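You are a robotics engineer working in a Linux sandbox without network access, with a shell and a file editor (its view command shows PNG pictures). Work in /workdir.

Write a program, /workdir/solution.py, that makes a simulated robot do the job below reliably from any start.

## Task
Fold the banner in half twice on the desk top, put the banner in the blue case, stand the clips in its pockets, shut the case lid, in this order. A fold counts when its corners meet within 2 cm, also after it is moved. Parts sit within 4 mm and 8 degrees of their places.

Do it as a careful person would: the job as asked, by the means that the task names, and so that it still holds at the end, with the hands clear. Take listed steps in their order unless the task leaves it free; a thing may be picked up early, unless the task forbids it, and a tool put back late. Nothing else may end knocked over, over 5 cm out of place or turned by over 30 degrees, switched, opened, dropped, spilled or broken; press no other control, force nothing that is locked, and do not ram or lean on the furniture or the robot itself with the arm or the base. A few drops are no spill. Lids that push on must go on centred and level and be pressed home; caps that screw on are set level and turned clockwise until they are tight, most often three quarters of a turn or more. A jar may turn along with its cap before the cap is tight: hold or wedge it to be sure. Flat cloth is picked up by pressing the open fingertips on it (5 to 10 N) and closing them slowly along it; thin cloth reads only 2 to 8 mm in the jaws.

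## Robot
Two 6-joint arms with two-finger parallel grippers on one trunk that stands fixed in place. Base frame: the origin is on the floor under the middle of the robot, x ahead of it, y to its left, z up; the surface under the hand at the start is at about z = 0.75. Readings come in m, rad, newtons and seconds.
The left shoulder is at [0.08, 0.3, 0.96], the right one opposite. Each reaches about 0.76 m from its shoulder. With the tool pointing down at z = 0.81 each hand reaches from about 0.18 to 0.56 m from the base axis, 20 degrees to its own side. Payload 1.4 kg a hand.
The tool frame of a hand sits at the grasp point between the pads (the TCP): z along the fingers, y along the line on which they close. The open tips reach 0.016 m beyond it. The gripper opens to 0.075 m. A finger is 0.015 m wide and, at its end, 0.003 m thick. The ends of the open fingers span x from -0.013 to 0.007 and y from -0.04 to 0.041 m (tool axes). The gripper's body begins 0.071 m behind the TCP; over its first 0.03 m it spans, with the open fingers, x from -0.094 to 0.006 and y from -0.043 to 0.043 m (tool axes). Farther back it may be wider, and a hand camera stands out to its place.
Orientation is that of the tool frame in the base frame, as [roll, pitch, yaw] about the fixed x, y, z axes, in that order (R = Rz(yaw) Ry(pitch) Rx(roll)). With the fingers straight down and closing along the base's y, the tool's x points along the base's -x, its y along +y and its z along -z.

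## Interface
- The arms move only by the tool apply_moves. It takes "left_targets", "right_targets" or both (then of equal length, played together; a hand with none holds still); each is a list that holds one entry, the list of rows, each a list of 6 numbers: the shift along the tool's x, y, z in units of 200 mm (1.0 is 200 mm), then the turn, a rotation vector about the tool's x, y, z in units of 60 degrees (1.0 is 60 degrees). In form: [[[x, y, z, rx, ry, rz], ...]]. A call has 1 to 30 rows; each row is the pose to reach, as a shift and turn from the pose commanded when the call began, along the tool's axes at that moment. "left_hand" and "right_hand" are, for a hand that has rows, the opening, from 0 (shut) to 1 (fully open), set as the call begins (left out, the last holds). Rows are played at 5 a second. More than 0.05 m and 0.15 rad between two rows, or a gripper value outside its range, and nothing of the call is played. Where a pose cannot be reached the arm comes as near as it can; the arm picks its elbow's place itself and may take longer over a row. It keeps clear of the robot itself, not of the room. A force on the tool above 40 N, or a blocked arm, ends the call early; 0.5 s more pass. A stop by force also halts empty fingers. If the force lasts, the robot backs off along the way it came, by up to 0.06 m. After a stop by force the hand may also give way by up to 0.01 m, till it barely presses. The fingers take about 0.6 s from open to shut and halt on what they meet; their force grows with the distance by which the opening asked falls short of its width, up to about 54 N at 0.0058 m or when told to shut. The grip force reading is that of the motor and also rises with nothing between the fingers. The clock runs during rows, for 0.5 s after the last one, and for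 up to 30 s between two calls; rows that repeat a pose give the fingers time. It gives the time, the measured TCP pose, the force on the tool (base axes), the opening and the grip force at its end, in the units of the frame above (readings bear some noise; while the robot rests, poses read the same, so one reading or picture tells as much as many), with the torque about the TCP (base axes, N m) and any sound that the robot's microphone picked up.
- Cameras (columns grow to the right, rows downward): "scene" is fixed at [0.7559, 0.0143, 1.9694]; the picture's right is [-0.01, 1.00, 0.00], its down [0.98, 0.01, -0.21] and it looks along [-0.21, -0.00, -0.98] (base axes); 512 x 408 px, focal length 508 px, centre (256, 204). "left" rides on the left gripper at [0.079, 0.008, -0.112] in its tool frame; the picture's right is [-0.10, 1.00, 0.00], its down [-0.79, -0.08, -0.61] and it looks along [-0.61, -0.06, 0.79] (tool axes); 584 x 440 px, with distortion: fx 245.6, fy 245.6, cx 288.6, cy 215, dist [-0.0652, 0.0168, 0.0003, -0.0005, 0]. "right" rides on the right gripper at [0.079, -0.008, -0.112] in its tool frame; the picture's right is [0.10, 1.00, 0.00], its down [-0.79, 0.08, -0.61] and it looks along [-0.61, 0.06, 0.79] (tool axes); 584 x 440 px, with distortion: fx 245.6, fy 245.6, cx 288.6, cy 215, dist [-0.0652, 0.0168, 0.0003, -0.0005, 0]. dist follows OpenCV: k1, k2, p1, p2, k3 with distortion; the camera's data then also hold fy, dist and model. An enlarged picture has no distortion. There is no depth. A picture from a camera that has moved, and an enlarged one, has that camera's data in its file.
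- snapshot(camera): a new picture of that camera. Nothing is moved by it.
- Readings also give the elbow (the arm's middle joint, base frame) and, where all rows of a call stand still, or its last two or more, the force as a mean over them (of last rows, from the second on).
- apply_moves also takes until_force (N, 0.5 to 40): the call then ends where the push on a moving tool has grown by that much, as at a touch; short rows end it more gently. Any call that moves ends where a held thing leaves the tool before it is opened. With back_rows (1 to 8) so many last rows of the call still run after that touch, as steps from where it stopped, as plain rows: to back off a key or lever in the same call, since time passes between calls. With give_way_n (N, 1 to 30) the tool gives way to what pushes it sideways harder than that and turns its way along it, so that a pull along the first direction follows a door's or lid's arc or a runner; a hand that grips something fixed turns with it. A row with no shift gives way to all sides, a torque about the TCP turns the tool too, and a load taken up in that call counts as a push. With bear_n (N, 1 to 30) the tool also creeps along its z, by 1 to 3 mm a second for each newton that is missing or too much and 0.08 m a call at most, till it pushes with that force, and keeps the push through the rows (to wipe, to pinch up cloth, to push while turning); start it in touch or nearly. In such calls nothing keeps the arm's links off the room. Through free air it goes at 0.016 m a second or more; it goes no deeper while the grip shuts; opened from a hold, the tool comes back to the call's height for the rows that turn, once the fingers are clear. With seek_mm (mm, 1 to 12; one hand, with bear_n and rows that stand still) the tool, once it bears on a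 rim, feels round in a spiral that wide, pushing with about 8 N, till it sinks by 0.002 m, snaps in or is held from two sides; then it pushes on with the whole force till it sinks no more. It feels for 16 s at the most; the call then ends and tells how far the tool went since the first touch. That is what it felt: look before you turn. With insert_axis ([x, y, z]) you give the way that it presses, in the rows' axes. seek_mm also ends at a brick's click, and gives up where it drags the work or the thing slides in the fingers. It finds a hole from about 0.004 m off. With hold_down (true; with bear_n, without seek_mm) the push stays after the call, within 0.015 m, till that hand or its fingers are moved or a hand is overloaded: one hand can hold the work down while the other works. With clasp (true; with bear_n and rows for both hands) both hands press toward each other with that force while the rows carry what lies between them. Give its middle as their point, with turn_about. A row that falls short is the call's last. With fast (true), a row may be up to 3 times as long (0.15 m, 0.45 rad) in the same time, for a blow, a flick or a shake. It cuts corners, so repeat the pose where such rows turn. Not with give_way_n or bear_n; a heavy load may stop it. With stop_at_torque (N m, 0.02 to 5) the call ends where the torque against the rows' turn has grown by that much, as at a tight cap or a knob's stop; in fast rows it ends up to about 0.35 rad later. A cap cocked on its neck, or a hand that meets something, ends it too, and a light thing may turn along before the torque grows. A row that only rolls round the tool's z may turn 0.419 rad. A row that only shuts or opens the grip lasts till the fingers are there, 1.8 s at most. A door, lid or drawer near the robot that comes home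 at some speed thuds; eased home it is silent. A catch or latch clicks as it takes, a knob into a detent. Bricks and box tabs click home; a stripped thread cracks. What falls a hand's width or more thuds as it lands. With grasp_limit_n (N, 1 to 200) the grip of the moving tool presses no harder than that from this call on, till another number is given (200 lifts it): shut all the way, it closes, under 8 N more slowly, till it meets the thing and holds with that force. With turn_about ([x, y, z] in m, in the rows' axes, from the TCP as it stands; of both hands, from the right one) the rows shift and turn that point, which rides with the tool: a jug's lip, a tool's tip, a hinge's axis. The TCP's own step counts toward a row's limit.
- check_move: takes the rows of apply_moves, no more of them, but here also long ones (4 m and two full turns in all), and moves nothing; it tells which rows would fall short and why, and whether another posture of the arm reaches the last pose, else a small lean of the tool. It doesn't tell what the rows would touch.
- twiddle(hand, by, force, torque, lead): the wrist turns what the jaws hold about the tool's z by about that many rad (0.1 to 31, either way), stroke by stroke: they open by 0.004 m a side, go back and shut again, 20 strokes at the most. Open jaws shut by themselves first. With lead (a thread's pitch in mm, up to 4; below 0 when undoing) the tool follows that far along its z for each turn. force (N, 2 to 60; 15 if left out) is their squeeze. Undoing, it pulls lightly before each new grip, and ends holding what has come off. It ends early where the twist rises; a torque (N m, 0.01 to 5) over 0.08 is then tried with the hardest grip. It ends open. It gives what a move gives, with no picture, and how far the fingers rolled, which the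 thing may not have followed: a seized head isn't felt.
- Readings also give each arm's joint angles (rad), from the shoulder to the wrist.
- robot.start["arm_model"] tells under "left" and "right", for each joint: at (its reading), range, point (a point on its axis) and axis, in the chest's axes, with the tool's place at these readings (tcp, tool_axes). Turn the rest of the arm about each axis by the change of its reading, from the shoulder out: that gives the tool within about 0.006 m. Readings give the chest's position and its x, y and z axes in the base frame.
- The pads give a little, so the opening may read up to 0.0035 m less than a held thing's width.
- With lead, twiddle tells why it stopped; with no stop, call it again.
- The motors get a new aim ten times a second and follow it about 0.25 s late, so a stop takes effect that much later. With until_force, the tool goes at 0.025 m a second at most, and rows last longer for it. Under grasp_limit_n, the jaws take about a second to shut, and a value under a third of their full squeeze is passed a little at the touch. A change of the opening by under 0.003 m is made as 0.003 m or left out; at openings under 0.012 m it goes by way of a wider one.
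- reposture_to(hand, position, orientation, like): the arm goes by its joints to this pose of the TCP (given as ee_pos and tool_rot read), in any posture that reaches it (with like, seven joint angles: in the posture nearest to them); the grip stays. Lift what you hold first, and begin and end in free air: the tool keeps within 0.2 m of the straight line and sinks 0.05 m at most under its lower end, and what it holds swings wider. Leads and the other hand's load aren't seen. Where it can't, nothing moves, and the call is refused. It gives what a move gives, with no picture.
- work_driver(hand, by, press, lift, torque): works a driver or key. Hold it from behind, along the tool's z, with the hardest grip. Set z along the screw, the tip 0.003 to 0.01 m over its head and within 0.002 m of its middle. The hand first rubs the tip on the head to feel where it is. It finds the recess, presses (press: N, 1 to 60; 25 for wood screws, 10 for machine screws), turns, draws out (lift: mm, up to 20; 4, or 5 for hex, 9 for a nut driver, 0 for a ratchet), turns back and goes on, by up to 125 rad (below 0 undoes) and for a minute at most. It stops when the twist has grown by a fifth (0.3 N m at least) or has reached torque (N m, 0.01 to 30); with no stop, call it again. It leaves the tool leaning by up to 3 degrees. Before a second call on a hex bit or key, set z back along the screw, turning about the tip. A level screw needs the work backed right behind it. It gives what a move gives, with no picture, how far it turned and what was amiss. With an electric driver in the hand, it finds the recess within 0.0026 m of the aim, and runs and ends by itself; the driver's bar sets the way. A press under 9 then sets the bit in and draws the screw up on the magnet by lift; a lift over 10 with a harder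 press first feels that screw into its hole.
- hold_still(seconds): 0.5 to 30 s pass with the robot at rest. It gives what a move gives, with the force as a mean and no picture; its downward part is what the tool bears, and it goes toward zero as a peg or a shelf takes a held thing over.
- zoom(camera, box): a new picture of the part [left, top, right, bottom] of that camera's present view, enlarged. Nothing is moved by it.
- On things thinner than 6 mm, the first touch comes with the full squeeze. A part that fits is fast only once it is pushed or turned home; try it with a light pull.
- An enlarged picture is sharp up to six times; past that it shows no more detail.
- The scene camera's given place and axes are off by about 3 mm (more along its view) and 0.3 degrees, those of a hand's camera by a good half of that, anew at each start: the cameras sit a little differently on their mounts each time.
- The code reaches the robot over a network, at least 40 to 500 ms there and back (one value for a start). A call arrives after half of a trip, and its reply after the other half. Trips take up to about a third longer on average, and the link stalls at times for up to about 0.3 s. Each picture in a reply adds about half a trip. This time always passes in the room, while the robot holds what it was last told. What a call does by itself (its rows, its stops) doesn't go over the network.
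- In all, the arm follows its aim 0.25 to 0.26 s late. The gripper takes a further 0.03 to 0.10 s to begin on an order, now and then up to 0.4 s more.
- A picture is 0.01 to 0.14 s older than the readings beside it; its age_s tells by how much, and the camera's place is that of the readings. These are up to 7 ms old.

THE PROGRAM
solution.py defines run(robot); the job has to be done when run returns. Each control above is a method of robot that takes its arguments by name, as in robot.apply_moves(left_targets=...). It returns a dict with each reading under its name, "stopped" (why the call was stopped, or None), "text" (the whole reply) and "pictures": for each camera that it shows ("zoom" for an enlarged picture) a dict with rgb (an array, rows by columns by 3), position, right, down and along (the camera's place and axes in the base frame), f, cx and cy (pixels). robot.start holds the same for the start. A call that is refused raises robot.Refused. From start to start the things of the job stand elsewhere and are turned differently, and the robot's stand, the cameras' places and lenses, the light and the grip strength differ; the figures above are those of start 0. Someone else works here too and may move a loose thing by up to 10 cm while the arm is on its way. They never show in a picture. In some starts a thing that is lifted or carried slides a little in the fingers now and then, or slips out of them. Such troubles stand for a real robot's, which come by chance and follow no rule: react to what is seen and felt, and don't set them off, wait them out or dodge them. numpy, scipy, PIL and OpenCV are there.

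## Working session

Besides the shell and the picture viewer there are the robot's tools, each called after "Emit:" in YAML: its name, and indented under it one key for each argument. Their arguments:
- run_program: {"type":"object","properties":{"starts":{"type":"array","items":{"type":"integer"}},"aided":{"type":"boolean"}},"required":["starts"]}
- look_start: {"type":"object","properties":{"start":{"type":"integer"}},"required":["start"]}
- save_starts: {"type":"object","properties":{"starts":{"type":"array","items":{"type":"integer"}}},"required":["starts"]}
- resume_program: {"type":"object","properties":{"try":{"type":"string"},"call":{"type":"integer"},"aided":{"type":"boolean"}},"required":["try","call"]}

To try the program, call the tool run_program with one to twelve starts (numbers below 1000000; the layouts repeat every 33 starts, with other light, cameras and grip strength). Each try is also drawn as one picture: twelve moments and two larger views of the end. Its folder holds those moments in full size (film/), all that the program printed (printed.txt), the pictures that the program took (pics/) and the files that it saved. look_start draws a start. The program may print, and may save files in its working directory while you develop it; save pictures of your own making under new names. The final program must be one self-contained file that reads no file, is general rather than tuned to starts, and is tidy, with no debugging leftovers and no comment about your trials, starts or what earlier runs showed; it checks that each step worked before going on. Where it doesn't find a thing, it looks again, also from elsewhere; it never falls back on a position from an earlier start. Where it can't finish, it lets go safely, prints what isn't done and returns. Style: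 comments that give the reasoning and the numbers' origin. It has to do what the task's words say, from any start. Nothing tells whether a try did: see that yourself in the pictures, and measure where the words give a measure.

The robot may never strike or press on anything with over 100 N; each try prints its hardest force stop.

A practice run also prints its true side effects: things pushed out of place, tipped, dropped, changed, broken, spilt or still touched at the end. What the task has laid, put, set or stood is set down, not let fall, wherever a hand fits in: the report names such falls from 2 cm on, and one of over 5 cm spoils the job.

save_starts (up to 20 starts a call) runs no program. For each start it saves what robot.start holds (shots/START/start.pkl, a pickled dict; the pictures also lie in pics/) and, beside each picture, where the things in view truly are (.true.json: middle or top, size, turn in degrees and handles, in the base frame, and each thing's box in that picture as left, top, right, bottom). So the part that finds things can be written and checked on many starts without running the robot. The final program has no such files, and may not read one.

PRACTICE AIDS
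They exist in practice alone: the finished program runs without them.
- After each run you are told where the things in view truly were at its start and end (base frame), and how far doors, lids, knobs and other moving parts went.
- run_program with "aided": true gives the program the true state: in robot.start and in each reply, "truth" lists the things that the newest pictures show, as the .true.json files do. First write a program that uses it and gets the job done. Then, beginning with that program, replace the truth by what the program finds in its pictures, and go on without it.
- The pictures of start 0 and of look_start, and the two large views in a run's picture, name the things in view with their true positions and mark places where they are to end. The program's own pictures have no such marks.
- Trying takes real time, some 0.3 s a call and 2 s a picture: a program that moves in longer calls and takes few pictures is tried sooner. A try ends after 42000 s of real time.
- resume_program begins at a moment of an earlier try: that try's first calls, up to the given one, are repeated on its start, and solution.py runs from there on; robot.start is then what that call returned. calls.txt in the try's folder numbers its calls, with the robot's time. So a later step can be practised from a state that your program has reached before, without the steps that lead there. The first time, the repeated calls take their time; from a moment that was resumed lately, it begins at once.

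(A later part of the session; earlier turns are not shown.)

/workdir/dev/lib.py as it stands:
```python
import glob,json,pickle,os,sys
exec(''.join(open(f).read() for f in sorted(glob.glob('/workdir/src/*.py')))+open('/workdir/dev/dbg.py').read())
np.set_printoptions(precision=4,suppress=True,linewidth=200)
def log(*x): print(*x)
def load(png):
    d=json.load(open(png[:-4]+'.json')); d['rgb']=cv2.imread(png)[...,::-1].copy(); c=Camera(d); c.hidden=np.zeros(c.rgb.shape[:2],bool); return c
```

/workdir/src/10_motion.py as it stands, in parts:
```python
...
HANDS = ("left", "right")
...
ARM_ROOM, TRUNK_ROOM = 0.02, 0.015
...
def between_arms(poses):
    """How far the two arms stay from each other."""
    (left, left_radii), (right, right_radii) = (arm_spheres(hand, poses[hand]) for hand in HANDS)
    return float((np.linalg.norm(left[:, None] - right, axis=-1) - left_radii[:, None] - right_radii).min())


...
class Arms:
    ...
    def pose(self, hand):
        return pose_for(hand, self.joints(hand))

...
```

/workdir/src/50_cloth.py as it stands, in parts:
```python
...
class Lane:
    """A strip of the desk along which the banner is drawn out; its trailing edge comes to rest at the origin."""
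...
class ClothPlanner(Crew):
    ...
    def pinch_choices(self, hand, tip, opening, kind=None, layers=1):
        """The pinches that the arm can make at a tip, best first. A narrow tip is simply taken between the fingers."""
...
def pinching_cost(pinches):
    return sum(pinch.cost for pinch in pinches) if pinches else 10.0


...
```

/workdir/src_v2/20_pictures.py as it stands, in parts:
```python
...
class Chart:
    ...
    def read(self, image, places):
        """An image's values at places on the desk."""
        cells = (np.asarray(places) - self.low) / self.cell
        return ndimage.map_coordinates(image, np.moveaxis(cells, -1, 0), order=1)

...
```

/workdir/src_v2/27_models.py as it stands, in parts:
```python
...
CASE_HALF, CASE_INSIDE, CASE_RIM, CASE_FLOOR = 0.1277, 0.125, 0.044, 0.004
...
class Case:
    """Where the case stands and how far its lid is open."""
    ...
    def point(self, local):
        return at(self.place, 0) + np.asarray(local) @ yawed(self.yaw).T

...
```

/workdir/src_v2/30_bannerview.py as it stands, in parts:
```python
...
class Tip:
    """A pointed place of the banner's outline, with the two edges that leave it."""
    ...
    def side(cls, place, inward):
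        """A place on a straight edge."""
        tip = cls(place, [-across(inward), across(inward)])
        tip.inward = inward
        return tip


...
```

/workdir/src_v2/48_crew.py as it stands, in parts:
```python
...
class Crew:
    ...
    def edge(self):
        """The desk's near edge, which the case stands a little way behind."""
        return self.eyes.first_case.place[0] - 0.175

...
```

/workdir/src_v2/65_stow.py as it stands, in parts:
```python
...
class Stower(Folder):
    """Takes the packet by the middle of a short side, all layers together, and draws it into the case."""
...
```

View /workdir/v/a.png

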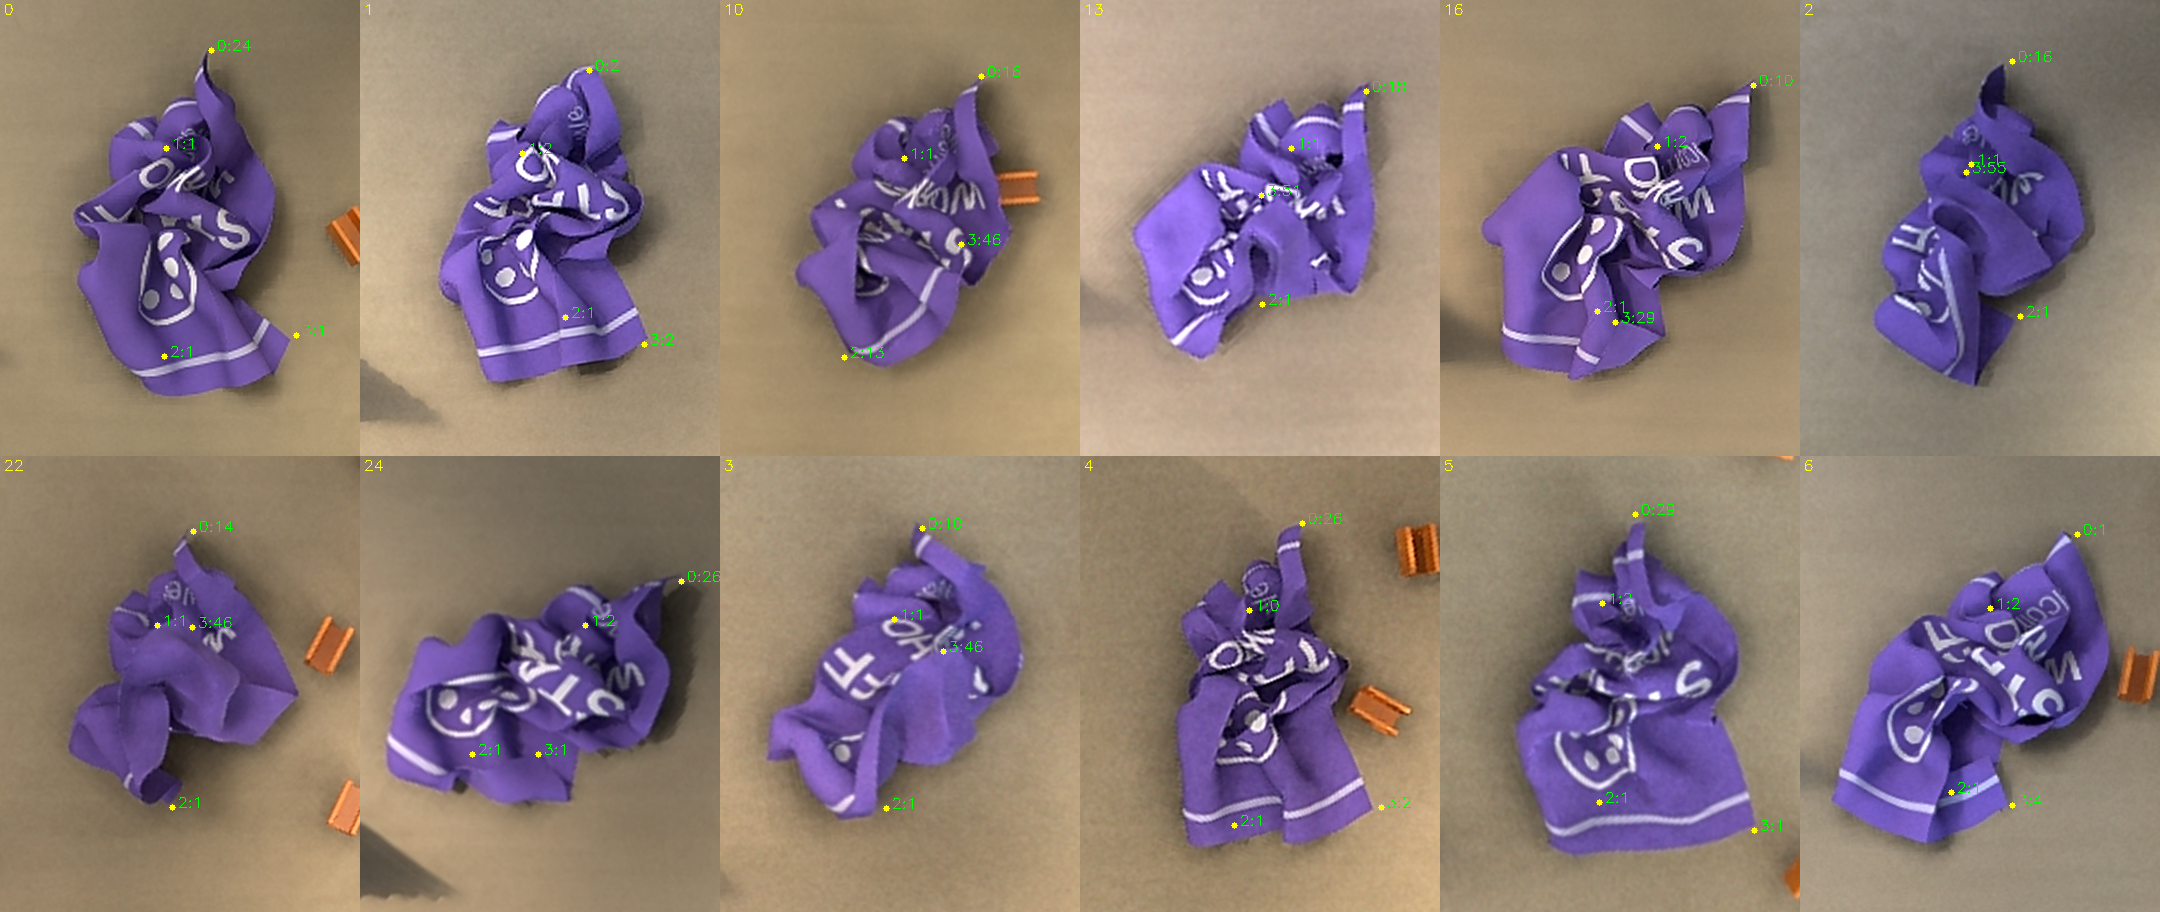

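```bash
cd /workdir
cat src/10_motion.py src/48_crew.py
```

```text
import re
from copy import copy
from functools import lru_cache
from itertools import chain, islice, product

import numpy as np
import cv2
from scipy import ndimage
from scipy.optimize import least_squares
from scipy.spatial.transform import Rotation

# ---------------------------------------------------------------------------------------------
# Geometry of the arms
# ---------------------------------------------------------------------------------------------

HANDS = ("left", "right")
SIDE = {"left": 1.0, "right": -1.0}
OTHER = {"left": "right", "right": "left"}
DESK_Z = 0.75
TIP = 0.016  # the fingertips reach this far beyond the TCP
FULL_GAP = 0.075
ROW_TIME, LONGEST_ROW = 0.2, 0.11
UP = np.array([0.0, 0.0, 1.0])
POINTING_DOWN = np.diag([-1.0, 1.0, -1.0])

# Link sizes and joint ranges, read off robot.start["arm_model"].
ARM_ROOT = {hand: np.array([0.06, 0.3 * SIDE[hand]]) for hand in HANDS}
SHOULDER_OUT, SHOULDER_Z = 0.02, 0.96
UPPER_ARM, FOREARM, WRIST_LINK, ELBOW_ZERO = 0.264, 0.2523, 0.074, 0.240
WRIST_TO_TCP = np.array([0.0437, 0.0, 0.1664])
JOINT_LOW = np.array([-2.58, -1.536, 0.30, -1.536, -1.536, -2.059])
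JOINT_HIGH = np.array([2.58, 2.059, 3.054, 1.536, 1.536, 2.059])
# Where there is a choice the elbow is kept bent: stretched, its friction can read as a force of 40 N on the tool.
ELBOW_BENT = 0.58
MOST_TWIST = 1.92  # of the hand's yaw from the arm's own direction: the last joint's range, less a margin
# Friction stops each joint short of its command; this is four fifths of that angle, so as not to overshoot.
JOINT_DRAG = np.radians([0.25, 1.0, 0.8, 0.6, 0.35, 0.6])
# Spheres (x, y, z, radius in the tool's axes) round wrist, gripper, fingers and camera, sized from pictures.
HAND_SPHERES = np.array([[-0.044, 0, -0.166, 0.045], [-0.044, 0, -0.115, 0.052], [-0.04, 0.035, -0.07, 0.035],
                         [-0.04, -0.035, -0.07, 0.035], [-0.02, 0.035, -0.03, 0.022], [-0.02, -0.035, -0.03, 0.022],
                         [-0.003, 0.025, 0.004, 0.012], [-0.003, -0.025, 0.004, 0.012], [0.035, 0, -0.125, 0.022],
                         [0.079, 0, -0.112, 0.025]])
# The robot refuses poses that it reckons too near to itself; these margins cover how its reckoning differs from the spheres.
ARM_ROOM, TRUNK_ROOM = 0.02, 0.015


class Trouble(Exception):
    """A step failed in a way that the program cannot mend."""


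def unit(v):
    return np.asarray(v, float) / (np.linalg.norm(v) + 1e-12)


def norm(v):
    return float(np.linalg.norm(v))


def wrap(angle, period=2 * np.pi):
    return (angle + period / 2) % period - period / 2


def bearing(v):
    return float(np.arctan2(v[1], v[0]))


def heading(angle):
    return np.array([np.cos(angle), np.sin(angle)])


def across(v):
    """The plane vector v turned a quarter turn to the left."""
    return np.array([-v[1], v[0]])


def at(xy, height):
    """The point this high above the desk."""
    return np.array([xy[0], xy[1], DESK_Z + height])


def turn(rotvec):
    return cv2.Rodrigues(np.asarray(rotvec, float))[0]


def yawed(yaw):
    return turn(UP * yaw)


def turn_between(a, b):
    """Rotation vector, in base axes, that takes orientation a to b."""
    return Rotation.from_matrix(b @ a.T).as_rotvec()


def tool(yaw, tilt=0.0, toward=None):
    """Fingers down, closing across the direction yaw, then swung out by tilt toward a bearing."""
    toward = yaw if toward is None else toward
    axis = np.array([np.sin(toward), -np.cos(toward), 0.0])
    return turn(axis * tilt) @ turn(UP * yaw) @ POINTING_DOWN


def outward(hand, point):
    """The bearing of a point as seen from the arm's first joint."""
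    return bearing(np.asarray(point)[:2] - ARM_ROOT[hand])


def joints_for(hand, position, axes):
    """Inverse kinematics: the six joint angles, and by how far (m) the pose is beyond the stretched arm."""
    wrist = position - axes @ WRIST_TO_TCP
    swing = outward(hand, wrist)
    local = turn(-UP * swing) @ axes
    sideways = np.arcsin(np.clip(local[1, 2], -1, 1))
    pitch = np.arctan2(local[0, 2], local[2, 2]) % (2 * np.pi)
    roll = bearing(((turn([0, pitch, 0]) @ turn([-sideways, 0, 0])).T @ local)[:, 0])
    out = norm(wrist[:2] - ARM_ROOT[hand]) - SHOULDER_OUT - WRIST_LINK * np.sin(pitch)
    up = wrist[2] - SHOULDER_Z - WRIST_LINK * np.cos(pitch)
    span = np.hypot(out, up)
    bend = np.arccos(np.clip((span**2 - UPPER_ARM**2 - FOREARM**2) / (2 * UPPER_ARM * FOREARM), -1, 1))
    shoulder = np.arctan2(out, up) - np.arctan2(FOREARM * np.sin(bend), UPPER_ARM + FOREARM * np.cos(bend))
    elbow = bend + ELBOW_ZERO
    joints = np.array([swing, shoulder, elbow, wrap(pitch - shoulder - elbow), sideways, roll])
    return joints, max(0.0, span - UPPER_ARM - FOREARM)


def pose_for(hand, joints):
    """Forward kinematics."""
    swing, shoulder, elbow, wrist, sideways, roll = joints
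    slopes = np.array([shoulder, shoulder + elbow - ELBOW_ZERO, shoulder + elbow + wrist])
    links = np.array([UPPER_ARM, FOREARM, WRIST_LINK])
    centre = np.append(ARM_ROOT[hand] + heading(swing) * (SHOULDER_OUT + links @ np.sin(slopes)),
                       SHOULDER_Z + links @ np.cos(slopes))
    axes = turn(UP * swing) @ turn([0, slopes[2], 0]) @ turn([-sideways, 0, 0]) @ turn(UP * roll)
    return centre + axes @ WRIST_TO_TCP, axes


def jacobian(hand, joints):
    """Shift and turn of the tool (rows) for each joint (columns)."""
    position, axes = pose_for(hand, joints)
    nudged = [pose_for(hand, joints + 1e-5 * step) for step in np.eye(6)]
    return np.array([np.append(p - position, turn_between(axes, r)) for p, r in nudged]).T / 1e-5


def joint_room(hand, position, axes, elbow=ELBOW_BENT):
    """How far (rad) the joint nearest to a limit stays from it at this pose; below 0 if out of reach."""
    joints, beyond = joints_for(hand, position, axes)
    return float(min(*(joints - JOINT_LOW), *(JOINT_HIGH - joints), joints[2] - elbow)) - 10 * beyond


def blend(a, b, share):
    return a[0] + (b[0] - a[0]) * share, turn(turn_between(a[1], b[1]) * share) @ a[1]


def stride(a, b):
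    """The distance between two poses; as in a row's limits, 3 rad count as a metre."""
    return max(norm(b[0] - a[0]), norm(turn_between(a[1], b[1])) / 3)


def within_reach(hand, pose):
    """The pose, with the fingers swung outward as far as it takes to keep the joints off their limits."""
    point, axes = pose
    pivot = np.append(-across(heading(outward(hand, point))), 0)
    best, most = pose, -np.inf
    for tilt in np.arange(0, 1.2, 0.03):
        leaning = turn(pivot * tilt) @ axes
        room = joint_room(hand, point, leaning, elbow=0)
        if room > 0.05:
            return point, leaning
        if room > most + 0.01:
            best, most = (point, leaning), room
    return best


def swung(hand, a, b, share):
    """A pose between a and b on an arc round the arm's root, on which no joint turns the long way round."""
    polar = [np.array([outward(hand, p), norm(p[:2] - ARM_ROOT[hand]), p[2]]) for p, _ in (a, b)]
    swing, radius, z = polar[0] + share * (polar[1] - polar[0])
    joints = [joints_for(hand, *pose)[0] for pose in (a, b)]
    axes = pose_for(hand, joints[0] + share * (joints[1] - joints[0]))[1]
    return np.append(ARM_ROOT[hand] + radius * heading(swing), z), axes


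def arm_spheres(hand, pose):
    """Middles and radii of spheres that hold the arm from the middle of the upper arm on."""
    point, axes = pose
    swing, shoulder, elbow, wrist = joints_for(hand, point, axes)[0][:4]

    def along(slope):
        return np.append(np.sin(slope) * heading(swing), np.cos(slope))

    joint = np.append(ARM_ROOT[hand] + SHOULDER_OUT * heading(swing), SHOULDER_Z) + UPPER_ARM * along(shoulder)
    forearm = joint + np.outer(np.linspace(0, FOREARM, 5), along(shoulder + elbow - ELBOW_ZERO))
    motor = point - axes @ WRIST_TO_TCP + 0.055 * along(shoulder + elbow + wrist - np.pi / 2)
    middles = np.vstack([forearm, motor, point + HAND_SPHERES[:, :3] @ axes.T, joint - 0.1 * along(shoulder)])
    return middles, np.concatenate([[0.065] + [0.05] * 4, [0.042], HAND_SPHERES[:, 3], [0.045]])


def between_arms(poses):
    """How far the two arms stay from each other."""
    (left, left_radii), (right, right_radii) = (arm_spheres(hand, poses[hand]) for hand in HANDS)
    return float((np.linalg.norm(left[:, None] - right, axis=-1) - left_radii[:, None] - right_radii).min())


def off_trunk(hand, pose):
    """How far the hand stays from the beam that carries the arms, whose size is that which check_move keeps off."""
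    middles, radii = arm_spheres(hand, pose)
    return float((np.linalg.norm(np.maximum(np.abs(middles) - [0.166, 0.44, 0.871], 0), axis=1) - radii).min())


def off_desk(hand, pose):
    """How far the gripper's body and the camera stay above the desk."""
    middles, radii = arm_spheres(hand, pose)
    return float((middles[:, 2] - radii)[radii >= 0.025].min() - DESK_Z)


def yaw_of(axes):
    """The yaw that tool() was given, for a tool that leans by less than a quarter turn."""
    lean = np.cross(axes[:, 2], -UP)
    return bearing(turn(unit(lean) * np.arccos(np.clip(-axes[2, 2], -1, 1))) @ -axes[:, 0])


def upright(hand, point, yaw=None, room=0.15):
    """The pose at a point with the fingers as near to vertical as the reach allows."""
    point, out = np.array(point, float), outward(hand, point)
    yaw = out if yaw is None else out + np.clip(wrap(yaw - out), -1.8, 1.8)
    poses = [(point, tool(yaw, tilt, out)) for tilt in np.arange(0, 1.6, 0.04)]
    rooms = [min(joint_room(hand, *pose), room) for pose in poses]
    return poses[int(np.argmax(rooms))]


def fingertips(pose):
    return pose[0] + TIP * pose[1][:, 2]


def fingertips_at(hand, point, axes):
    """The pose with the fingertips at a point, its axes turned and swung outward no more than the joints require."""
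    out = outward(hand, point)
    twist = wrap(yaw_of(axes) - out)
    axes = yawed(np.clip(twist, -MOST_TWIST, MOST_TWIST) - twist) @ axes
    best, most = None, -np.inf
    for tilt in np.arange(0, 1.6, 0.04):
        leaning = turn(np.append(-across(heading(out)), 0) * tilt) @ axes
        pose = point - TIP * leaning[:, 2], leaning
        room = joint_room(hand, *pose)
        if room > 0.11:
            return pose
        if room > most + 0.01:
            best, most = pose, room
    return best


def both_at(places, axes):
    """Poses for both hands' fingertips at these places, leaning apart as far as the arms need room."""
    pivot = np.append(across(unit((places["left"] - places["right"])[:2])), 0)
    best, most = None, -np.inf
    for lean in np.arange(0, 0.71, 0.1):
        poses = {hand: fingertips_at(hand, places[hand], turn(pivot * lean * SIDE[hand]) @ axes[hand]) for hand in HANDS}
        room = between_arms(poses)
        if room > ARM_ROOM:
            return poses
        if room > most:
            best, most = poses, room
    return best


class Arms:
    """Moves the hands to true poses in the base frame, making up for the joints' zero errors and friction."""

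    def __init__(self, robot):
        self.robot = robot
        self.state = robot.start
        self.zero_error = {hand: np.zeros(6) for hand in HANDS}
        self.sent, self.aim, self.lead = {}, {}, {}
        self.clicks, self.adrift = 0, set()
        for hand in HANDS:
            self.take_reading_as_aim(hand)

    def reading(self, hand):
        axes = Rotation.from_euler("xyz", self.state[hand + "_tool_rot"]).as_matrix()
        return np.array(self.state[hand + "_ee_pos"]), axes

    def joints(self, hand):
        return joints_for(hand, *self.reading(hand))[0] + self.zero_error[hand]

    def pose(self, hand):
        return pose_for(hand, self.joints(hand))

    def gap(self, hand):
        return self.state[hand + "_finger_gap"]

    def set_zero_error(self, hand, zero_error):
        self.aim[hand] = pose_for(hand, joints_for(hand, *self.aim[hand])[0] + zero_error - self.zero_error[hand])
        self.zero_error[hand] = zero_error

    def take_reading_as_aim(self, hand):
        self.sent[hand], self.aim[hand], self.lead[hand] = self.reading(hand), self.pose(hand), np.zeros(6)

    def regain(self, hand):
        """Rows count from the commanded pose, which is unknown after a row fell short: this sets it anew, in free air."""
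        if hand in self.adrift:
            point, axes = self.sent[hand]
            self.state = self.robot.reposture_to(hand=hand, position=point.tolist(), like=list(self.state[hand + "_joint angles"]),
                                                 orientation=Rotation.from_matrix(axes).as_euler("xyz").tolist())
            self.adrift.remove(hand)

    def _commands(self, hand, poses):
        """The poses to ask for: each joint's command leads by its drag in the direction in which it moves."""
        commands, before = [], joints_for(hand, *self.aim[hand])[0]
        for pose in poses:
            joints, lead = joints_for(hand, *pose)[0], self.lead[hand]
            self.lead[hand] = np.clip(lead + 3 * (joints - before), np.minimum(lead, -JOINT_DRAG), np.maximum(lead, JOINT_DRAG))
            commands.append(pose_for(hand, np.clip(joints + self.lead[hand] - self.zero_error[hand], JOINT_LOW, JOINT_HIGH)))
            before = joints
        return commands

    def _play(self, rows, gaps=None, **options):
        """One call of apply_moves. Returns why it ended early, if it did."""
        commands = {hand: self._commands(hand, poses) for hand, poses in rows.items()}
        for hand, poses in commands.items():
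            origin, axes = self.sent[hand]
            options[hand + "_targets"] = [[
                (axes.T @ (p - origin) / 0.2).tolist() + (axes.T @ turn_between(axes, r) / (np.pi / 3)).tolist()
                for p, r in poses]]
            if max(map(stride, [self.sent[hand]] + poses, poses)) > 0.049:
                options["fast"] = True
        for hand, gap in (gaps or {}).items():
            options[hand + "_hand"] = float(np.clip(gap / FULL_GAP, 0, 1))
        self.state = self.robot.apply_moves(**options)
        self.clicks += "click" in self.state["text"]
        stopped = self.state["stopped"]
        if "out of reach" in self.state["text"]:
            stopped = "a row fell short"
            self.adrift |= set(rows)
        for hand, poses in rows.items():
            if stopped:
                self.take_reading_as_aim(hand)
            else:
                self.sent[hand], self.aim[hand] = commands[hand][-1], poses[-1]
        return stopped

    def follow(self, paths, speed=0.2, gaps=None, wait=0, **options):
        """Move the hands in step through their waypoints; speed is in m/s, or a list with one for each leg."""
        legs = len(next(iter(paths.values())))
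        rows = {hand: [] for hand in paths}
        for leg, pace in enumerate(np.broadcast_to(speed, legs)):
            ends = {hand: (path[leg - 1] if leg else self.aim[hand], path[leg]) for hand, path in paths.items()}
            count = max(1, int(np.ceil(max(stride(*pair) for pair in ends.values()) / (ROW_TIME * pace))))
            shares = np.arange(1, count + 1) / count
            if leg == legs - 1 and pace > 0.15:
                shares = np.insert(shares, -1, 1 - 0.25 / count)  # a gentle stop, as the wrist trails
            for hand, pair in ends.items():
                rows[hand] += [within_reach(hand, blend(*pair, share)) for share in shares]
        return self.play(rows, gaps, wait, **options)

    def play(self, rows, gaps=None, wait=0, despite=("arm was blocked",), **options):
        """Any number of rows; a hand that has fewer waits for the other.

        A stop for one of the reasons in despite, which a sticking joint can also set off, is passed over once.
        """
        count = max(map(len, rows.values())) + wait
        steps = {hand: [self.aim[hand]] for hand in rows}
        for index in range(count):
            ends = {hand: (steps[hand][-1], poses[min(index, len(poses) - 1)]) for hand, poses in rows.items()}
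            parts = 1 + int(max(stride(*pair) for pair in ends.values()) / LONGEST_ROW)
            for hand, pair in ends.items():
                steps[hand] += [blend(*pair, part / parts) for part in range(1, parts + 1)]
        for first in range(1, len(next(iter(steps.values()))), 30):
            stopped = self._play({hand: poses[first:first + 30] for hand, poses in steps.items()}, gaps, **options)
            row = re.search(r"in row (\d+)", stopped or "")
            if row and any(reason in stopped for reason in despite):
                rest = {hand: poses[min(first + int(row[1]), len(poses)) - 1:] for hand, poses in steps.items()}
                return self.play(rest, gaps, despite=(), **options)
            if stopped:
                return stopped
        return None

    def go(self, hand, *waypoints, gap=None, **options):
        return self.follow({hand: list(waypoints)}, gaps=None if gap is None else {hand: gap}, **options)

    def grip(self, gaps, **options):
        return self.play({hand: [self.aim[hand]] for hand in gaps}, gaps, **options)

    def settle(self, hands, tolerance=0.001, tries=4):
        """Nudge the joints' commands till the hands, which must be free of contact, rest at their aims."""
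        for _ in range(tries):
            off = [hand for hand in hands if stride(self.pose(hand), self.aim[hand]) > tolerance]
            if not off:
                return
            for hand in off:
                miss = joints_for(hand, *self.aim[hand])[0] - self.joints(hand)
                way = np.sign(miss)
                # A joint sticks till its command is a whole drag ahead; what it already has of that counts.
                lead = way * np.maximum(way * (self.lead[hand] + miss), 0.8 * JOINT_DRAG)
                self.lead[hand] = np.where(np.abs(miss) > 0.001, lead, self.lead[hand])
            self.play({hand: [self.aim[hand]] for hand in off})
# ---------------------------------------------------------------------------------------------
# Getting about
# ---------------------------------------------------------------------------------------------

TRAVEL_HEIGHT = 0.14  # of the TCP, clear of the case's walls, the clips and the crumpled banner


def raised(pose, by):
    return pose[0] + UP * by, pose[1]


class Crew:
    """Arms and eyes together: what every step of the job builds on."""

    def __init__(self, arms, eyes):
        self.arms, self.eyes = arms, eyes

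    @property
    def case(self):
        return self.eyes.case

    @property
    def edge(self):
        """The desk's near edge, which the case stands a little way behind."""
        return self.eyes.first_case.place[0] - 0.175

    def route(self, hand, goal, height, pace):
        """Rows to a goal: up, round and down, drawn back toward the robot as far as the open lid requires."""
        start = self.arms.aim[hand]

        def aloft(pose, back):
            point = np.append(pose[0][:2], max(pose[0][2], DESK_Z + height))
            if back == 0:
                return within_reach(hand, (point, pose[1]))
            out = point[:2] - ARM_ROOT[hand]
            point[:2] -= unit(out) * np.clip(norm(out) - 0.28, 0, back)
            return upright(hand, point, yaw_of(pose[1]))

        def leg(a, b, speed, between=blend):
            count = int(np.ceil(stride(a, b) / (ROW_TIME * min(speed, pace)) - 0.01))
            return [within_reach(hand, between(a, b, step / count)) for step in range(1, count + 1)]

        best, most = None, -np.inf
        enough = min(0.035, *(self.case.clearance(hand, pose, walls=False) - 0.003 for pose in (start, goal)))
        for back in (0, 0.06, 0.12, 0.2, 0.3):
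            corners = [start, aloft(start, 0), aloft(start, back), aloft(goal, back), aloft(goal, 0), goal]
            # The arm trails its rows and so cuts corners, which matters most on the way up and down.
            rows = leg(*corners[0:2], 0.22) + leg(*corners[1:3], 0.3)
            rows += leg(*corners[2:4], 0.42, lambda a, b, share: swung(hand, a, b, share))
            rows += leg(*corners[3:5], 0.3) + leg(*corners[4:6], 0.18) + [within_reach(hand, goal)]
            room = min(self.case.clearance(hand, pose, walls=False) for pose in rows)
            if room > most:
                best, most = rows, room
            if room >= enough:
                break
        if most < 0.015: log('TIGHT ROUTE', hand, round(most, 3), round(enough, 3))
        return best

    def travel(self, goals, gaps=None, height=TRAVEL_HEIGHT, wait=0, pace=0.5):
        rows = {hand: self.route(hand, goal, height, pace) for hand, goal in goals.items()}
        return self.arms.play(self.in_turn(rows) if len(rows) == 2 else rows, gaps, wait)

    def in_turn(self, rows):
        """Both hands' rows, with one hand setting off later if the arms would otherwise meet on the way."""
        def room(rows):
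            count = max(map(len, rows.values()))
            return min(between_arms({hand: poses[min(k, len(poses) - 1)] for hand, poses in rows.items()}) for k in range(count))

        orders = [{**rows, hand: [self.arms.aim[hand]] * delay + rows[hand]} for delay in (0, 3, 6, 12, 24) for hand in HANDS]
        return max(orders, key=lambda order: round(min(room(order), ARM_ROOM + 0.01), 2))

    def park(self, hands=HANDS):
        """Draw the hands back; should that be stopped, they go one by one."""
        for group in [hands] + [[hand] for hand in 2 * tuple(hands)]:
            away = {hand: PARKED[hand] for hand in group if stride(self.arms.aim[hand], PARKED[hand]) > 0.01}
            if away:
                self.travel(away)
        for hand in hands:
            if stride(self.arms.aim[hand], PARKED[hand]) > 0.01:
                raise Trouble(f"the {hand} arm is blocked")
            self.arms.regain(hand)

    def other_views(self):
        """Pictures of the desk from the hands, for what the scene camera doesn't show. They start and end parked."""
        for hand, ys in (("left", (0.55, 0.25)), ("right", (-0.4, -0.1))):
            for y in ys:
                self.arms.go(hand, looking_pose(hand, at([0.25, y], 0.28), at([0.48, y], 0)), speed=0.3, wait=1)
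                camera = self.eyes.from_hand(hand)
                self.arms.go(hand, PARKED[hand], speed=0.3)
                yield camera

    def locate_case(self):
        """Find the case: where it was, else anywhere, else with the hands' cameras."""
        eyes = self.eyes
        if self.case and eyes.check_case(self.case):
            return
        if not (eyes.find_case(eyes.scene()) or any(map(eyes.find_case, self.other_views()))):
            raise Trouble("the open case is not to be seen")
```

```bash
cd /workdir; cat src/40_eyes.py | sed -n 1,175p; cat dev/plans.py | head -40
```

```text
# ---------------------------------------------------------------------------------------------
# Looking
# ---------------------------------------------------------------------------------------------

# Drawn back and aside, the hands hide least of the desk from the scene camera.
PARKED = {hand: (np.array([0.16, 0.5 * SIDE[hand], 1.0]), tool(0.9 * SIDE[hand])) for hand in HANDS}


class Eyes:
    """Takes pictures with the cameras' true places, and keeps track of the case."""

    def __init__(self, robot, arms):
        self.robot, self.arms = robot, arms
        self.overview = Camera(robot.start["pictures"]["scene"])
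        self.scene_error = np.zeros(6)
        self.mount_error = {hand: np.zeros(6) for hand in HANDS}
        self.case = self.first_case = None

    def scene(self, points=None):
        """A picture of the scene camera, enlarged to just hold the given points."""
        if points is None:
            camera = Camera(self.robot.snapshot(camera="scene")["pictures"]["scene"])
        else:
            pixels, size = self.overview.pixels(points), np.array(self.overview.rgb.shape[1::-1])
            low = np.clip(np.floor(pixels.min(0)) - 3, 0, size - 20)
            high = np.clip(np.ceil(pixels.max(0)) + 4, low + 20, size)
            camera = Camera(self.robot.zoom(camera="scene", box=[int(v) for v in (*low, *high)])["pictures"]["zoom"])
        camera = camera.moved(self.scene_error, self.overview.position)
        camera.hidden = self._behind_arms(camera, HANDS)
        return camera

    def from_hand(self, hand):
        arms = self.arms
        camera = Camera(self.robot.snapshot(camera=hand)["pictures"][hand])
        (read_at, read_axes), (point, axes) = arms.reading(hand), arms.pose(hand)
        camera = camera.moved(np.append(point - read_at, turn_between(read_axes, axes)), read_at)
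        camera = camera.moved((self.mount_error[hand].reshape(2, 3) @ axes.T).ravel(), point)
        # The outline of fingers and gripper, traced in a picture and taken back into the tool's axes.
        mask = np.zeros(camera.rgb.shape[:2], np.uint8)
        finger = np.array([[0.007, 0, 0.017], [0.007, 0.004, 0.017], [-0.005, 0.016, -0.015], [-0.028, 0.06, -0.038],
                           [-0.045, 0.05, -0.055], [-0.045, 0, -0.04]]) + [0, arms.gap(hand) / 2, 0]
        body = np.array([[x, y, z] for x, z in ((-0.03, -0.038), (-0.06, -0.13)) for y in (-0.075, 0.075)])
        for part in (finger, finger * [1, -1, 1], body):
            fill_hull(mask, camera.pixels(point + part @ axes.T))
        camera.hidden = cv2.dilate(mask, disc(3)) > 0
        return camera

    def _behind_arms(self, camera, hands):
        """The pixels that the arms may hide, from generous boxes round their links."""
        mask = np.zeros(camera.rgb.shape[:2], np.uint8)
        cube = box_corners([-1] * 3, [1] * 3)
        for hand in hands:
            point, axes = self.arms.pose(hand)
            links = [np.append(ARM_ROOT[hand], SHOULDER_Z), np.array(self.arms.state[hand + "_elbow"]),
                     point - axes @ (WRIST_TO_TCP + [0, 0, WRIST_LINK]), point - axes @ (WRIST_TO_TCP - [0, 0, 0.05])]
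            for start, end, girth in zip(links, links[1:], (0.04, 0.04, 0.05)):
                fill_hull(mask, camera.pixels(np.vstack([start + girth * cube, end + girth * cube])))
            half = self.arms.gap(hand) / 2
            fingers = np.vstack([box_corners([-0.013, -half - 0.004, 0], [0.007, half + 0.004, TIP]),
                                 box_corners([-0.085, -0.06, -0.11], [0.006, 0.06, -0.06])])
            for part in (fingers, box_corners([0, -0.03, -0.16], [0.105, 0.03, -0.09])):
                fill_hull(mask, camera.pixels(point + part @ axes.T))
        return mask > 0

    def find_case(self, camera):
        """Look for the open case all over the desk, and fit it in an enlarged picture. Returns whether it was found."""
        colour = blueness(camera.rgb)
        chart = Chart([0.1, -0.9], [0.8, 0.5], FRAME_TOP, 0.005)
        seen = camera.sample(np.where(camera.hidden, 0, colour - 0.5).astype(np.float32), chart.points)
        # From above it is a blue square with a grey frame round four pockets, and bare desk before and beside it.
        offsets = np.stack(np.meshgrid(*[np.arange(-0.22, 0.221, 0.005)] * 2, indexing="ij"), -1)
        yaws, scores = np.radians(np.arange(-36, 37, 6)), []
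        for yaw in yaws:
            x, y = np.moveaxis(offsets @ yawed(yaw)[:2, :2], -1, 0)
            out = np.maximum(abs(x), abs(y)) - CASE_HALF
            pocket = (abs(x - POCKET_X) < POCKET_HALF[0]) & (np.abs(y[..., None] - POCKET_YS).min(-1) < POCKET_HALF[1])
            pattern = np.select([(out > 0.02) & (out < 0.05) & (x < 0), out > 0, pocket, x < DIVIDER_X[0]], [-1, 0, 2, -2], 1)
            scores.append(cv2.filter2D(seen, -1, pattern.astype(np.float32), borderType=cv2.BORDER_CONSTANT))
        score, yaw = np.max(scores, 0), yaws[np.argmax(scores, 0)]
        peaks = np.argwhere(score == ndimage.maximum_filter(score, 9))
        peaks = sorted(map(tuple, peaks), key=lambda peak: -score[peak])[:6]
        # Other blue things look much the same at this coarse scale; the edges tell them apart.
        fits = [self._fit_case(camera, Case(*chart.points[peak][:2], yaw[peak]), (8, 5, 3)) for peak in peaks]
        if not self.check_case(max(fits, key=lambda fit: fit[1])[0]):
            return False
        self.first_case = self.first_case or self.case
        return True

    def check_case(self, *guesses):
        """Fit the case, which is light and may have been pushed, in an enlarged picture. Returns whether it fits."""
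        camera = self.scene(guesses[0].point(box_corners([-0.18, -0.17, 0], [0.2, 0.17, 0.1])))
        camera.hidden |= covered(camera.rgb)
        case, match = max((self._fit_case(camera, guess, (12, 6, 3)) for guess in guesses), key=lambda fit: fit[1])
        log('case', mm(case.place), np.degrees([case.yaw, case.lid]).round(1), round(match, 2))
        if match > 0.5:
            self.case = case
        return match > 0.5

    @staticmethod
    def _fit_case(camera, guess, reaches):
        numbers, _, match = fit_edges(lambda v: (Case(*v).solid(), camera), [*guess.place, guess.yaw, guess.lid],
                                      [0.03, 0.03, 0.2, 0.05], blueness(camera.rgb), reaches, camera.hidden)
        return Case(*numbers), match

    def register(self, camera, pivot, spread, reaches):
        """How a camera has to be shifted and turned to see the case where it stands."""
        solid = self.case.solid()
        return fit_edges(lambda change: (solid, camera.moved(change, pivot)), np.zeros(6), spread,
                         blueness(camera.rgb), reaches, camera.hidden)

    def case_from(self, hand, camera):
        """The case's origin and axes as they are to a hand, from its picture; None if the case isn't made out."""
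        point, camera = self.arms.pose(hand)[0], copy(camera)
        camera.hidden = camera.hidden | covered(camera.rgb)
        change, _, match = self.register(camera, point, [0.006] * 3 + [0.02] * 3, (14, 8, 4, 3))
        log('  case from hand', mm(change[:3]), np.degrees(change[3:]).round(1), round(match, 2))
        # The hand truly is elsewhere by that change, so to the hand the case seems off the other way.
        back = turn(-change[3:])
        origin = point + back @ (at(self.case.place, 0) - point - change[:3])
        return (origin, back @ yawed(self.case.yaw)) if match > 0.45 else None

    def desk(self, low, high):
        """An enlarged picture of a part of the desk."""
        return self.without_lid(self.scene(box_corners(at(low, 0), at(high, 0.03))))

    def without_lid(self, camera):
        """The picture with the lid masked, whose purple label and orange tab are like banner and clips."""
        mask = camera.hidden.astype(np.uint8)
        for length, half in ((LID_LENGTH, CASE_HALF), (TAB_END + 0.015, TAB_HALF + 0.015)):
            spots = product(np.linspace(0, length, 7), np.linspace(-half, half, 7), (-0.005, 0.005))
            points = np.array([self.case.on_lid(*spot) for spot in spots])
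            in_view = (points - camera.position) @ camera.axes[:, 2] > 0.35 * np.linalg.norm(points - camera.position, axis=1)
            if in_view.any():
                fill_hull(mask, camera.pixels(points[in_view]))
        camera.hidden = mask > 0
        return camera

    def banner(self, camera=None):
        """The banner as it lies on the desk to the left of the case."""
        low, high = self.first_case.place + [-0.21, 0.1], self.first_case.place + [0.36, 0.84]
        return BannerView(camera or self.desk(low, high), low, high)

    def banner_near(self, hand, place, height, reach=0.13):
        """The banner round a place, as that hand's camera shows it."""
        view = BannerView(self.without_lid(self.from_hand(hand)), place - reach, place + reach, height)
        dbg_near(view, hand)
        return view

    def clips(self, camera=None):
        """The clips on the desk to the left of the case."""
        low, high = self.first_case.place + [-0.2, 0.14], self.first_case.place + [0.42, 0.95]
        camera = camera or self.desk(low, high)
        clips = [fit_clip(camera, place, mask) for place, mask in orange_patches(camera) if ((low < place) & (place < high)).all()]
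        log('clips', [(mm(c.place), round(np.degrees(c.yaw)), round(c.match, 2)) for c in clips])
        return [clip for clip in clips if clip.match > 0.25]

    def clips_at_case(self):
        """The pockets in which a clip is seated, and the other clips in the case and before it."""
        case = self.case
        camera = self.desk(*np.sort(case.point([[-0.18, -0.16, 0], [0.1, 0.16, 0]])[:, :2], 0))
        filled, astray = [], []
        for place, mask in orange_patches(camera):
            y = case.local(at(place, 0))[1]
            pocket = min(POCKET_YS, key=lambda pocket: abs(pocket - y))
            if norm(place - case.point([POCKET_X, pocket, 0])[:2]) < 0.02 and seated_in(camera, at(case.place, 0), yawed(case.yaw), pocket):
                filled.append(pocket)
            elif abs(y) < 0.14:
                astray.append(fit_clip(camera, place, mask, CASE_FLOOR))
        log('clips at case', filled, [(mm(self.case.local(at(c.place, 0))[:2] - [POCKET_X, 0]), round(np.degrees(c.yaw)), round(c.match, 2)) for c in astray])
        return filled, astray
import os,time
os.environ["OMP_NUM_THREADS"]=os.environ["OPENBLAS_NUM_THREADS"]="1"
exec(open('/workdir/dev/lib.py').read())
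from types import SimpleNamespace as NS
def one(c):
    global log
    out=[]; log=lambda *x:out.append(' '.join(map(str,x)).replace('np.float64','').replace("'",''))
    case=Case(c[1],c[0],0); s=Stower(NS(),NS(case=case,first_case=case)); t=time.time()
    s.carry=lambda *a,**k:True; s.shake_out=lambda *a:True; globals()['dbg_hung']=lambda *a:None
    for span,held in((.445,DIAGONAL),(.24,SHORT)):
        lane=s.lay(Grasp({h:tool(-0.2*SIDE[h]) for h in HANDS},{h:SIDE[h]*span/2 for h in HANDS},DROPS[held]))
    t1=time.time()
    p=s.plan_fold([[lane.corner(0,k*SHORT/2) for k in(1,-1)]],LONG,1,SLANTS,s.ease_of_second_fold); t2=time.time()
    def onward(lane):
        pinch = s.packet_pinch(Tip.side(lane.point(SHORT / 4, -LONG / 4), lane.left)); return pinching_cost(pinch and [pinch])
    if p: p=s.plan_fold(strip_ends(p[1]),SHORT,2,np.arange(-1.5,1.51,.25),onward)
    return f"{c} t={t1-t:.0f},{t2-t1:.0f},{time.time()-t2:.0f}\n  "+'\n  '.join(out)
from multiprocessing import Pool
for r in Pool(2).map(one,[(-.515,.435),(-.465,.485),(-.315,.435),(-.265,.385),(-.265,.485),(-.215,.435),(-.215,.485),(-.165,.385),(-.165,.435),(-.115,.435)],1): print(r)
```

```bash
cd /workdir; cat dev/lib.py | head -30; cat src/27_models.py | sed -n 1,71p | grep -n -A22 "def clearance"; cat > dev/feas1.py <<'P'
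import os,time
os.environ["OMP_NUM_THREADS"]=os.environ["OPENBLAS_NUM_THREADS"]="1"
exec(open('/workdir/dev/lib.py').read())
from types import SimpleNamespace as NS
PLEAT=(np.pi/2,1.6,3.0)
def best(s,tips,layers=1):
    ch=[[p for p in s.pinch_choices(h,t,0.06,PLEAT,layers) if p.scoop<0.3] for h,t in zip(HANDS,tips)]
    for pair in sorted(product(*ch),key=pinching_cost):
        if all(between_arms({p.hand:p.pose(r,shut=k) for p in pair})>ARM_ROOM for r,k in((0,1),(.05,0))): return pair
def one(c):
    case=Case(c[1],c[0],0); s=Stower(NS(),NS(case=case,first_case=case)); out=[]
    for x0 in (s.edge+.0,s.edge+.04):
      row=[]
      for slant in (-.9,-.6,-.3,0,.3):
        spots=np.array([Lane([0,0],slant).point(a,k*.15) for a in(0,.36) for k in(1,-1)])
        b=None
        for apart in (.04,.1,.2):
            lane=Lane([max(x0,.24),c[0]+CASE_HALF+apart]-spots.min(0),slant)
            p=best(s,[Tip.side(lane.point(.2,k*.145),-k*lane.left) for k in(1,-1)])
            if p and(b is None or pinching_cost(p)<b[0]): b=(pinching_cost(p),apart,p)
        row.append('      -      ' if b is None else f"{b[0]:.1f}@{b[1]:.2f} "+','.join(f"{np.degrees(p.yaw):.0f}/{p.tilt}" for p in b[2]))
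      out.append(' | '.join(row))
    return f"{c}\n  "+'\n  '.join(out)
from multiprocessing import Pool
for r in Pool(2).map(one,[(-.515,.435),(-.465,.485),(-.315,.435),(-.265,.385),(-.265,.485),(-.215,.435),(-.215,.485),(-.165,.435),(-.115,.435)],1): print(r)
P
time python3 dev/feas1.py
```

```text
import glob,json,pickle,os,sys
exec(''.join(open(f).read() for f in sorted(glob.glob('/workdir/src/*.py')))+open('/workdir/dev/dbg.py').read())
np.set_printoptions(precision=4,suppress=True,linewidth=200)
def log(*x): print(*x)
def load(png):
    d=json.load(open(png[:-4]+'.json')); d['rgb']=cv2.imread(png)[...,::-1].copy(); c=Camera(d); c.hidden=np.zeros(c.rgb.shape[:2],bool); return c
57:    def clearance(self, hand, pose, walls=True):
58-        """How far the arm stays from the lid, and from the case's body."""
59-        middles, radii = arm_spheres(hand, pose)
60-        local = self.local(middles)
61-        from_hinge = (local - HINGE) @ turn([0, self.lid, 0])
62-        beyond = [np.abs(from_hinge + [TAB_END / 2, 0, 0]) - [TAB_END / 2, CASE_HALF, 0.004]]
63-        if walls:
64-            beyond.append(np.abs(local) - [CASE_HALF, CASE_HALF, CASE_RIM])
65-        return float((np.linalg.norm(np.maximum(beyond, 0), axis=-1) - radii).min())
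66-
67-
68-# A clip is a channel that is open upward and at its ends; its frame lies under its middle, x along it.
69-CLIP = Solid.of([([-CLIP_HALF[0], near, 0], [CLIP_HALF[0], far, top], 1) for near, far, top in (
70-    (-CLIP_HALF[1], CLIP_WALL - CLIP_HALF[1], CLIP_HEIGHT), (CLIP_HALF[1] - CLIP_WALL, CLIP_HALF[1], CLIP_HEIGHT),
71-    (CLIP_WALL - CLIP_HALF[1], CLIP_HALF[1] - CLIP_WALL, CLIP_WALL))], 0.003)
(-0.515, 0.435)
  2.3@0.20 27/0.6,38/0.15 | 1.8@0.20 44/0.45,56/0 | 0.5@0.20 -107/0,73/0 | 0.5@0.20 -90/0,90/0 | 0.4@0.10 -73/0,-73/0
  2.9@0.20 27/0.75,38/0.3 |       -       |       -       | 0.5@0.20 -90/0,90/0 | 1.2@0.10 -73/0.15,107/-0.2
(-0.465, 0.485)
  2.8@0.20 27/0.75,38/0.3 | 2.7@0.20 44/0.75,56/0.15 | 2.5@0.20 62/0.6,73/0.15 | 0.5@0.20 -90/0,90/0 | 2.1@0.04 -73/0.3,118/-0.2
        -       |       -       |       -       | 0.8@0.20 90/0,-90/0 |       -      
(-0.315, 0.435)
  1.4@0.10 38/0.45,38/0.15 | 1.2@0.04 -124/-0.2,56/0.15 | 0.5@0.04 73/0,73/0 | 0.5@0.04 -90/0,90/0 | 1.2@0.04 -73/0,-84/0
  2.0@0.10 38/0.6,38/0.3 | 2.4@0.10 56/0.75,56/0.3 | 1.1@0.10 -107/0,73/0.3 | 0.5@0.04 -90/0,90/0 |       -      
(-0.265, 0.385)
  0.8@0.04 38/0.3,38/0 | 0.5@0.04 -124/0,56/0 | 0.4@0.04 73/0,73/0 | 0.5@0.04 -90/0,90/0 |       -      
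  1.4@0.10 38/0.3,38/0.3 | 0.8@0.04 -124/0,56/0.15 | 0.4@0.04 73/0,73/0 | 0.5@0.04 -90/0,90/0 |       -      
(-0.265, 0.485)
  2.3@0.10 38/0.6,38/0.45 | 2.3@0.10 56/0.6,56/0.45 | 1.4@0.10 -107/0,73/0.45 | 0.7@0.04 -90/0,-90/0 |       -      
  3.1@0.10 27/0.75,38/0.45 | 3.5@0.10 44/0.75,56/0.6 | 3.1@0.10 -118/-0.4,73/0.6 | 2.0@0.04 -90/0,79/0.45 |       -      
(-0.215, 0.435)
  1.7@0.10 38/0.3,38/0.45 | 1.4@0.04 56/0.3,56/0.3 | 0.7@0.04 73/0,73/0.15 | 0.5@0.04 -90/0,90/0 |       -      
  2.0@0.04 38/0.6,38/0.3 | 2.4@0.04 56/0.6,56/0.45 | 1.1@0.04 -107/0,73/0.3 | 1.1@0.04 -90/0,90/0.3 |       -      
(-0.215, 0.485)
  2.3@0.04 38/0.6,38/0.45 | 2.6@0.10 56/0.6,56/0.6 | 1.4@0.04 -107/0,73/0.45 | 1.1@0.04 -90/0,90/0.3 |       -      
  2.9@0.10 38/0.75,38/0.6 | 3.5@0.04 44/0.75,56/0.6 | 3.9@0.10 62/0.6,62/0.6 | 2.0@0.04 -90/0,79/0.45 |       -      
(-0.165, 0.435)
  1.7@0.04 38/0.3,38/0.45 | 1.7@0.04 56/0.3,56/0.45 | 0.9@0.04 73/0,73/0.3 | 1.1@0.04 -90/0,90/0.3 |       -      
  2.3@0.04 38/0.6,38/0.45 | 2.3@0.04 56/0.6,56/0.45 | 1.4@0.04 -107/0,73/0.45 | 1.4@0.04 -90/0,90/0.45 |       -      
(-0.115, 0.435)
  2.0@0.04 38/0.3,38/0.6 | 2.0@0.04 56/0.3,56/0.6 | 1.2@0.04 73/0,73/0.45 | 1.4@0.04 90/0,90/0.45 |       -      
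  2.6@0.04 38/0.6,38/0.6 | 2.6@0.04 56/0.6,56/0.6 | 2.9@0.10 73/0.3,62/0.75 |       -       |       -      
real	0m20.484s
user	0m39.478s
sys	0m0.096s
```

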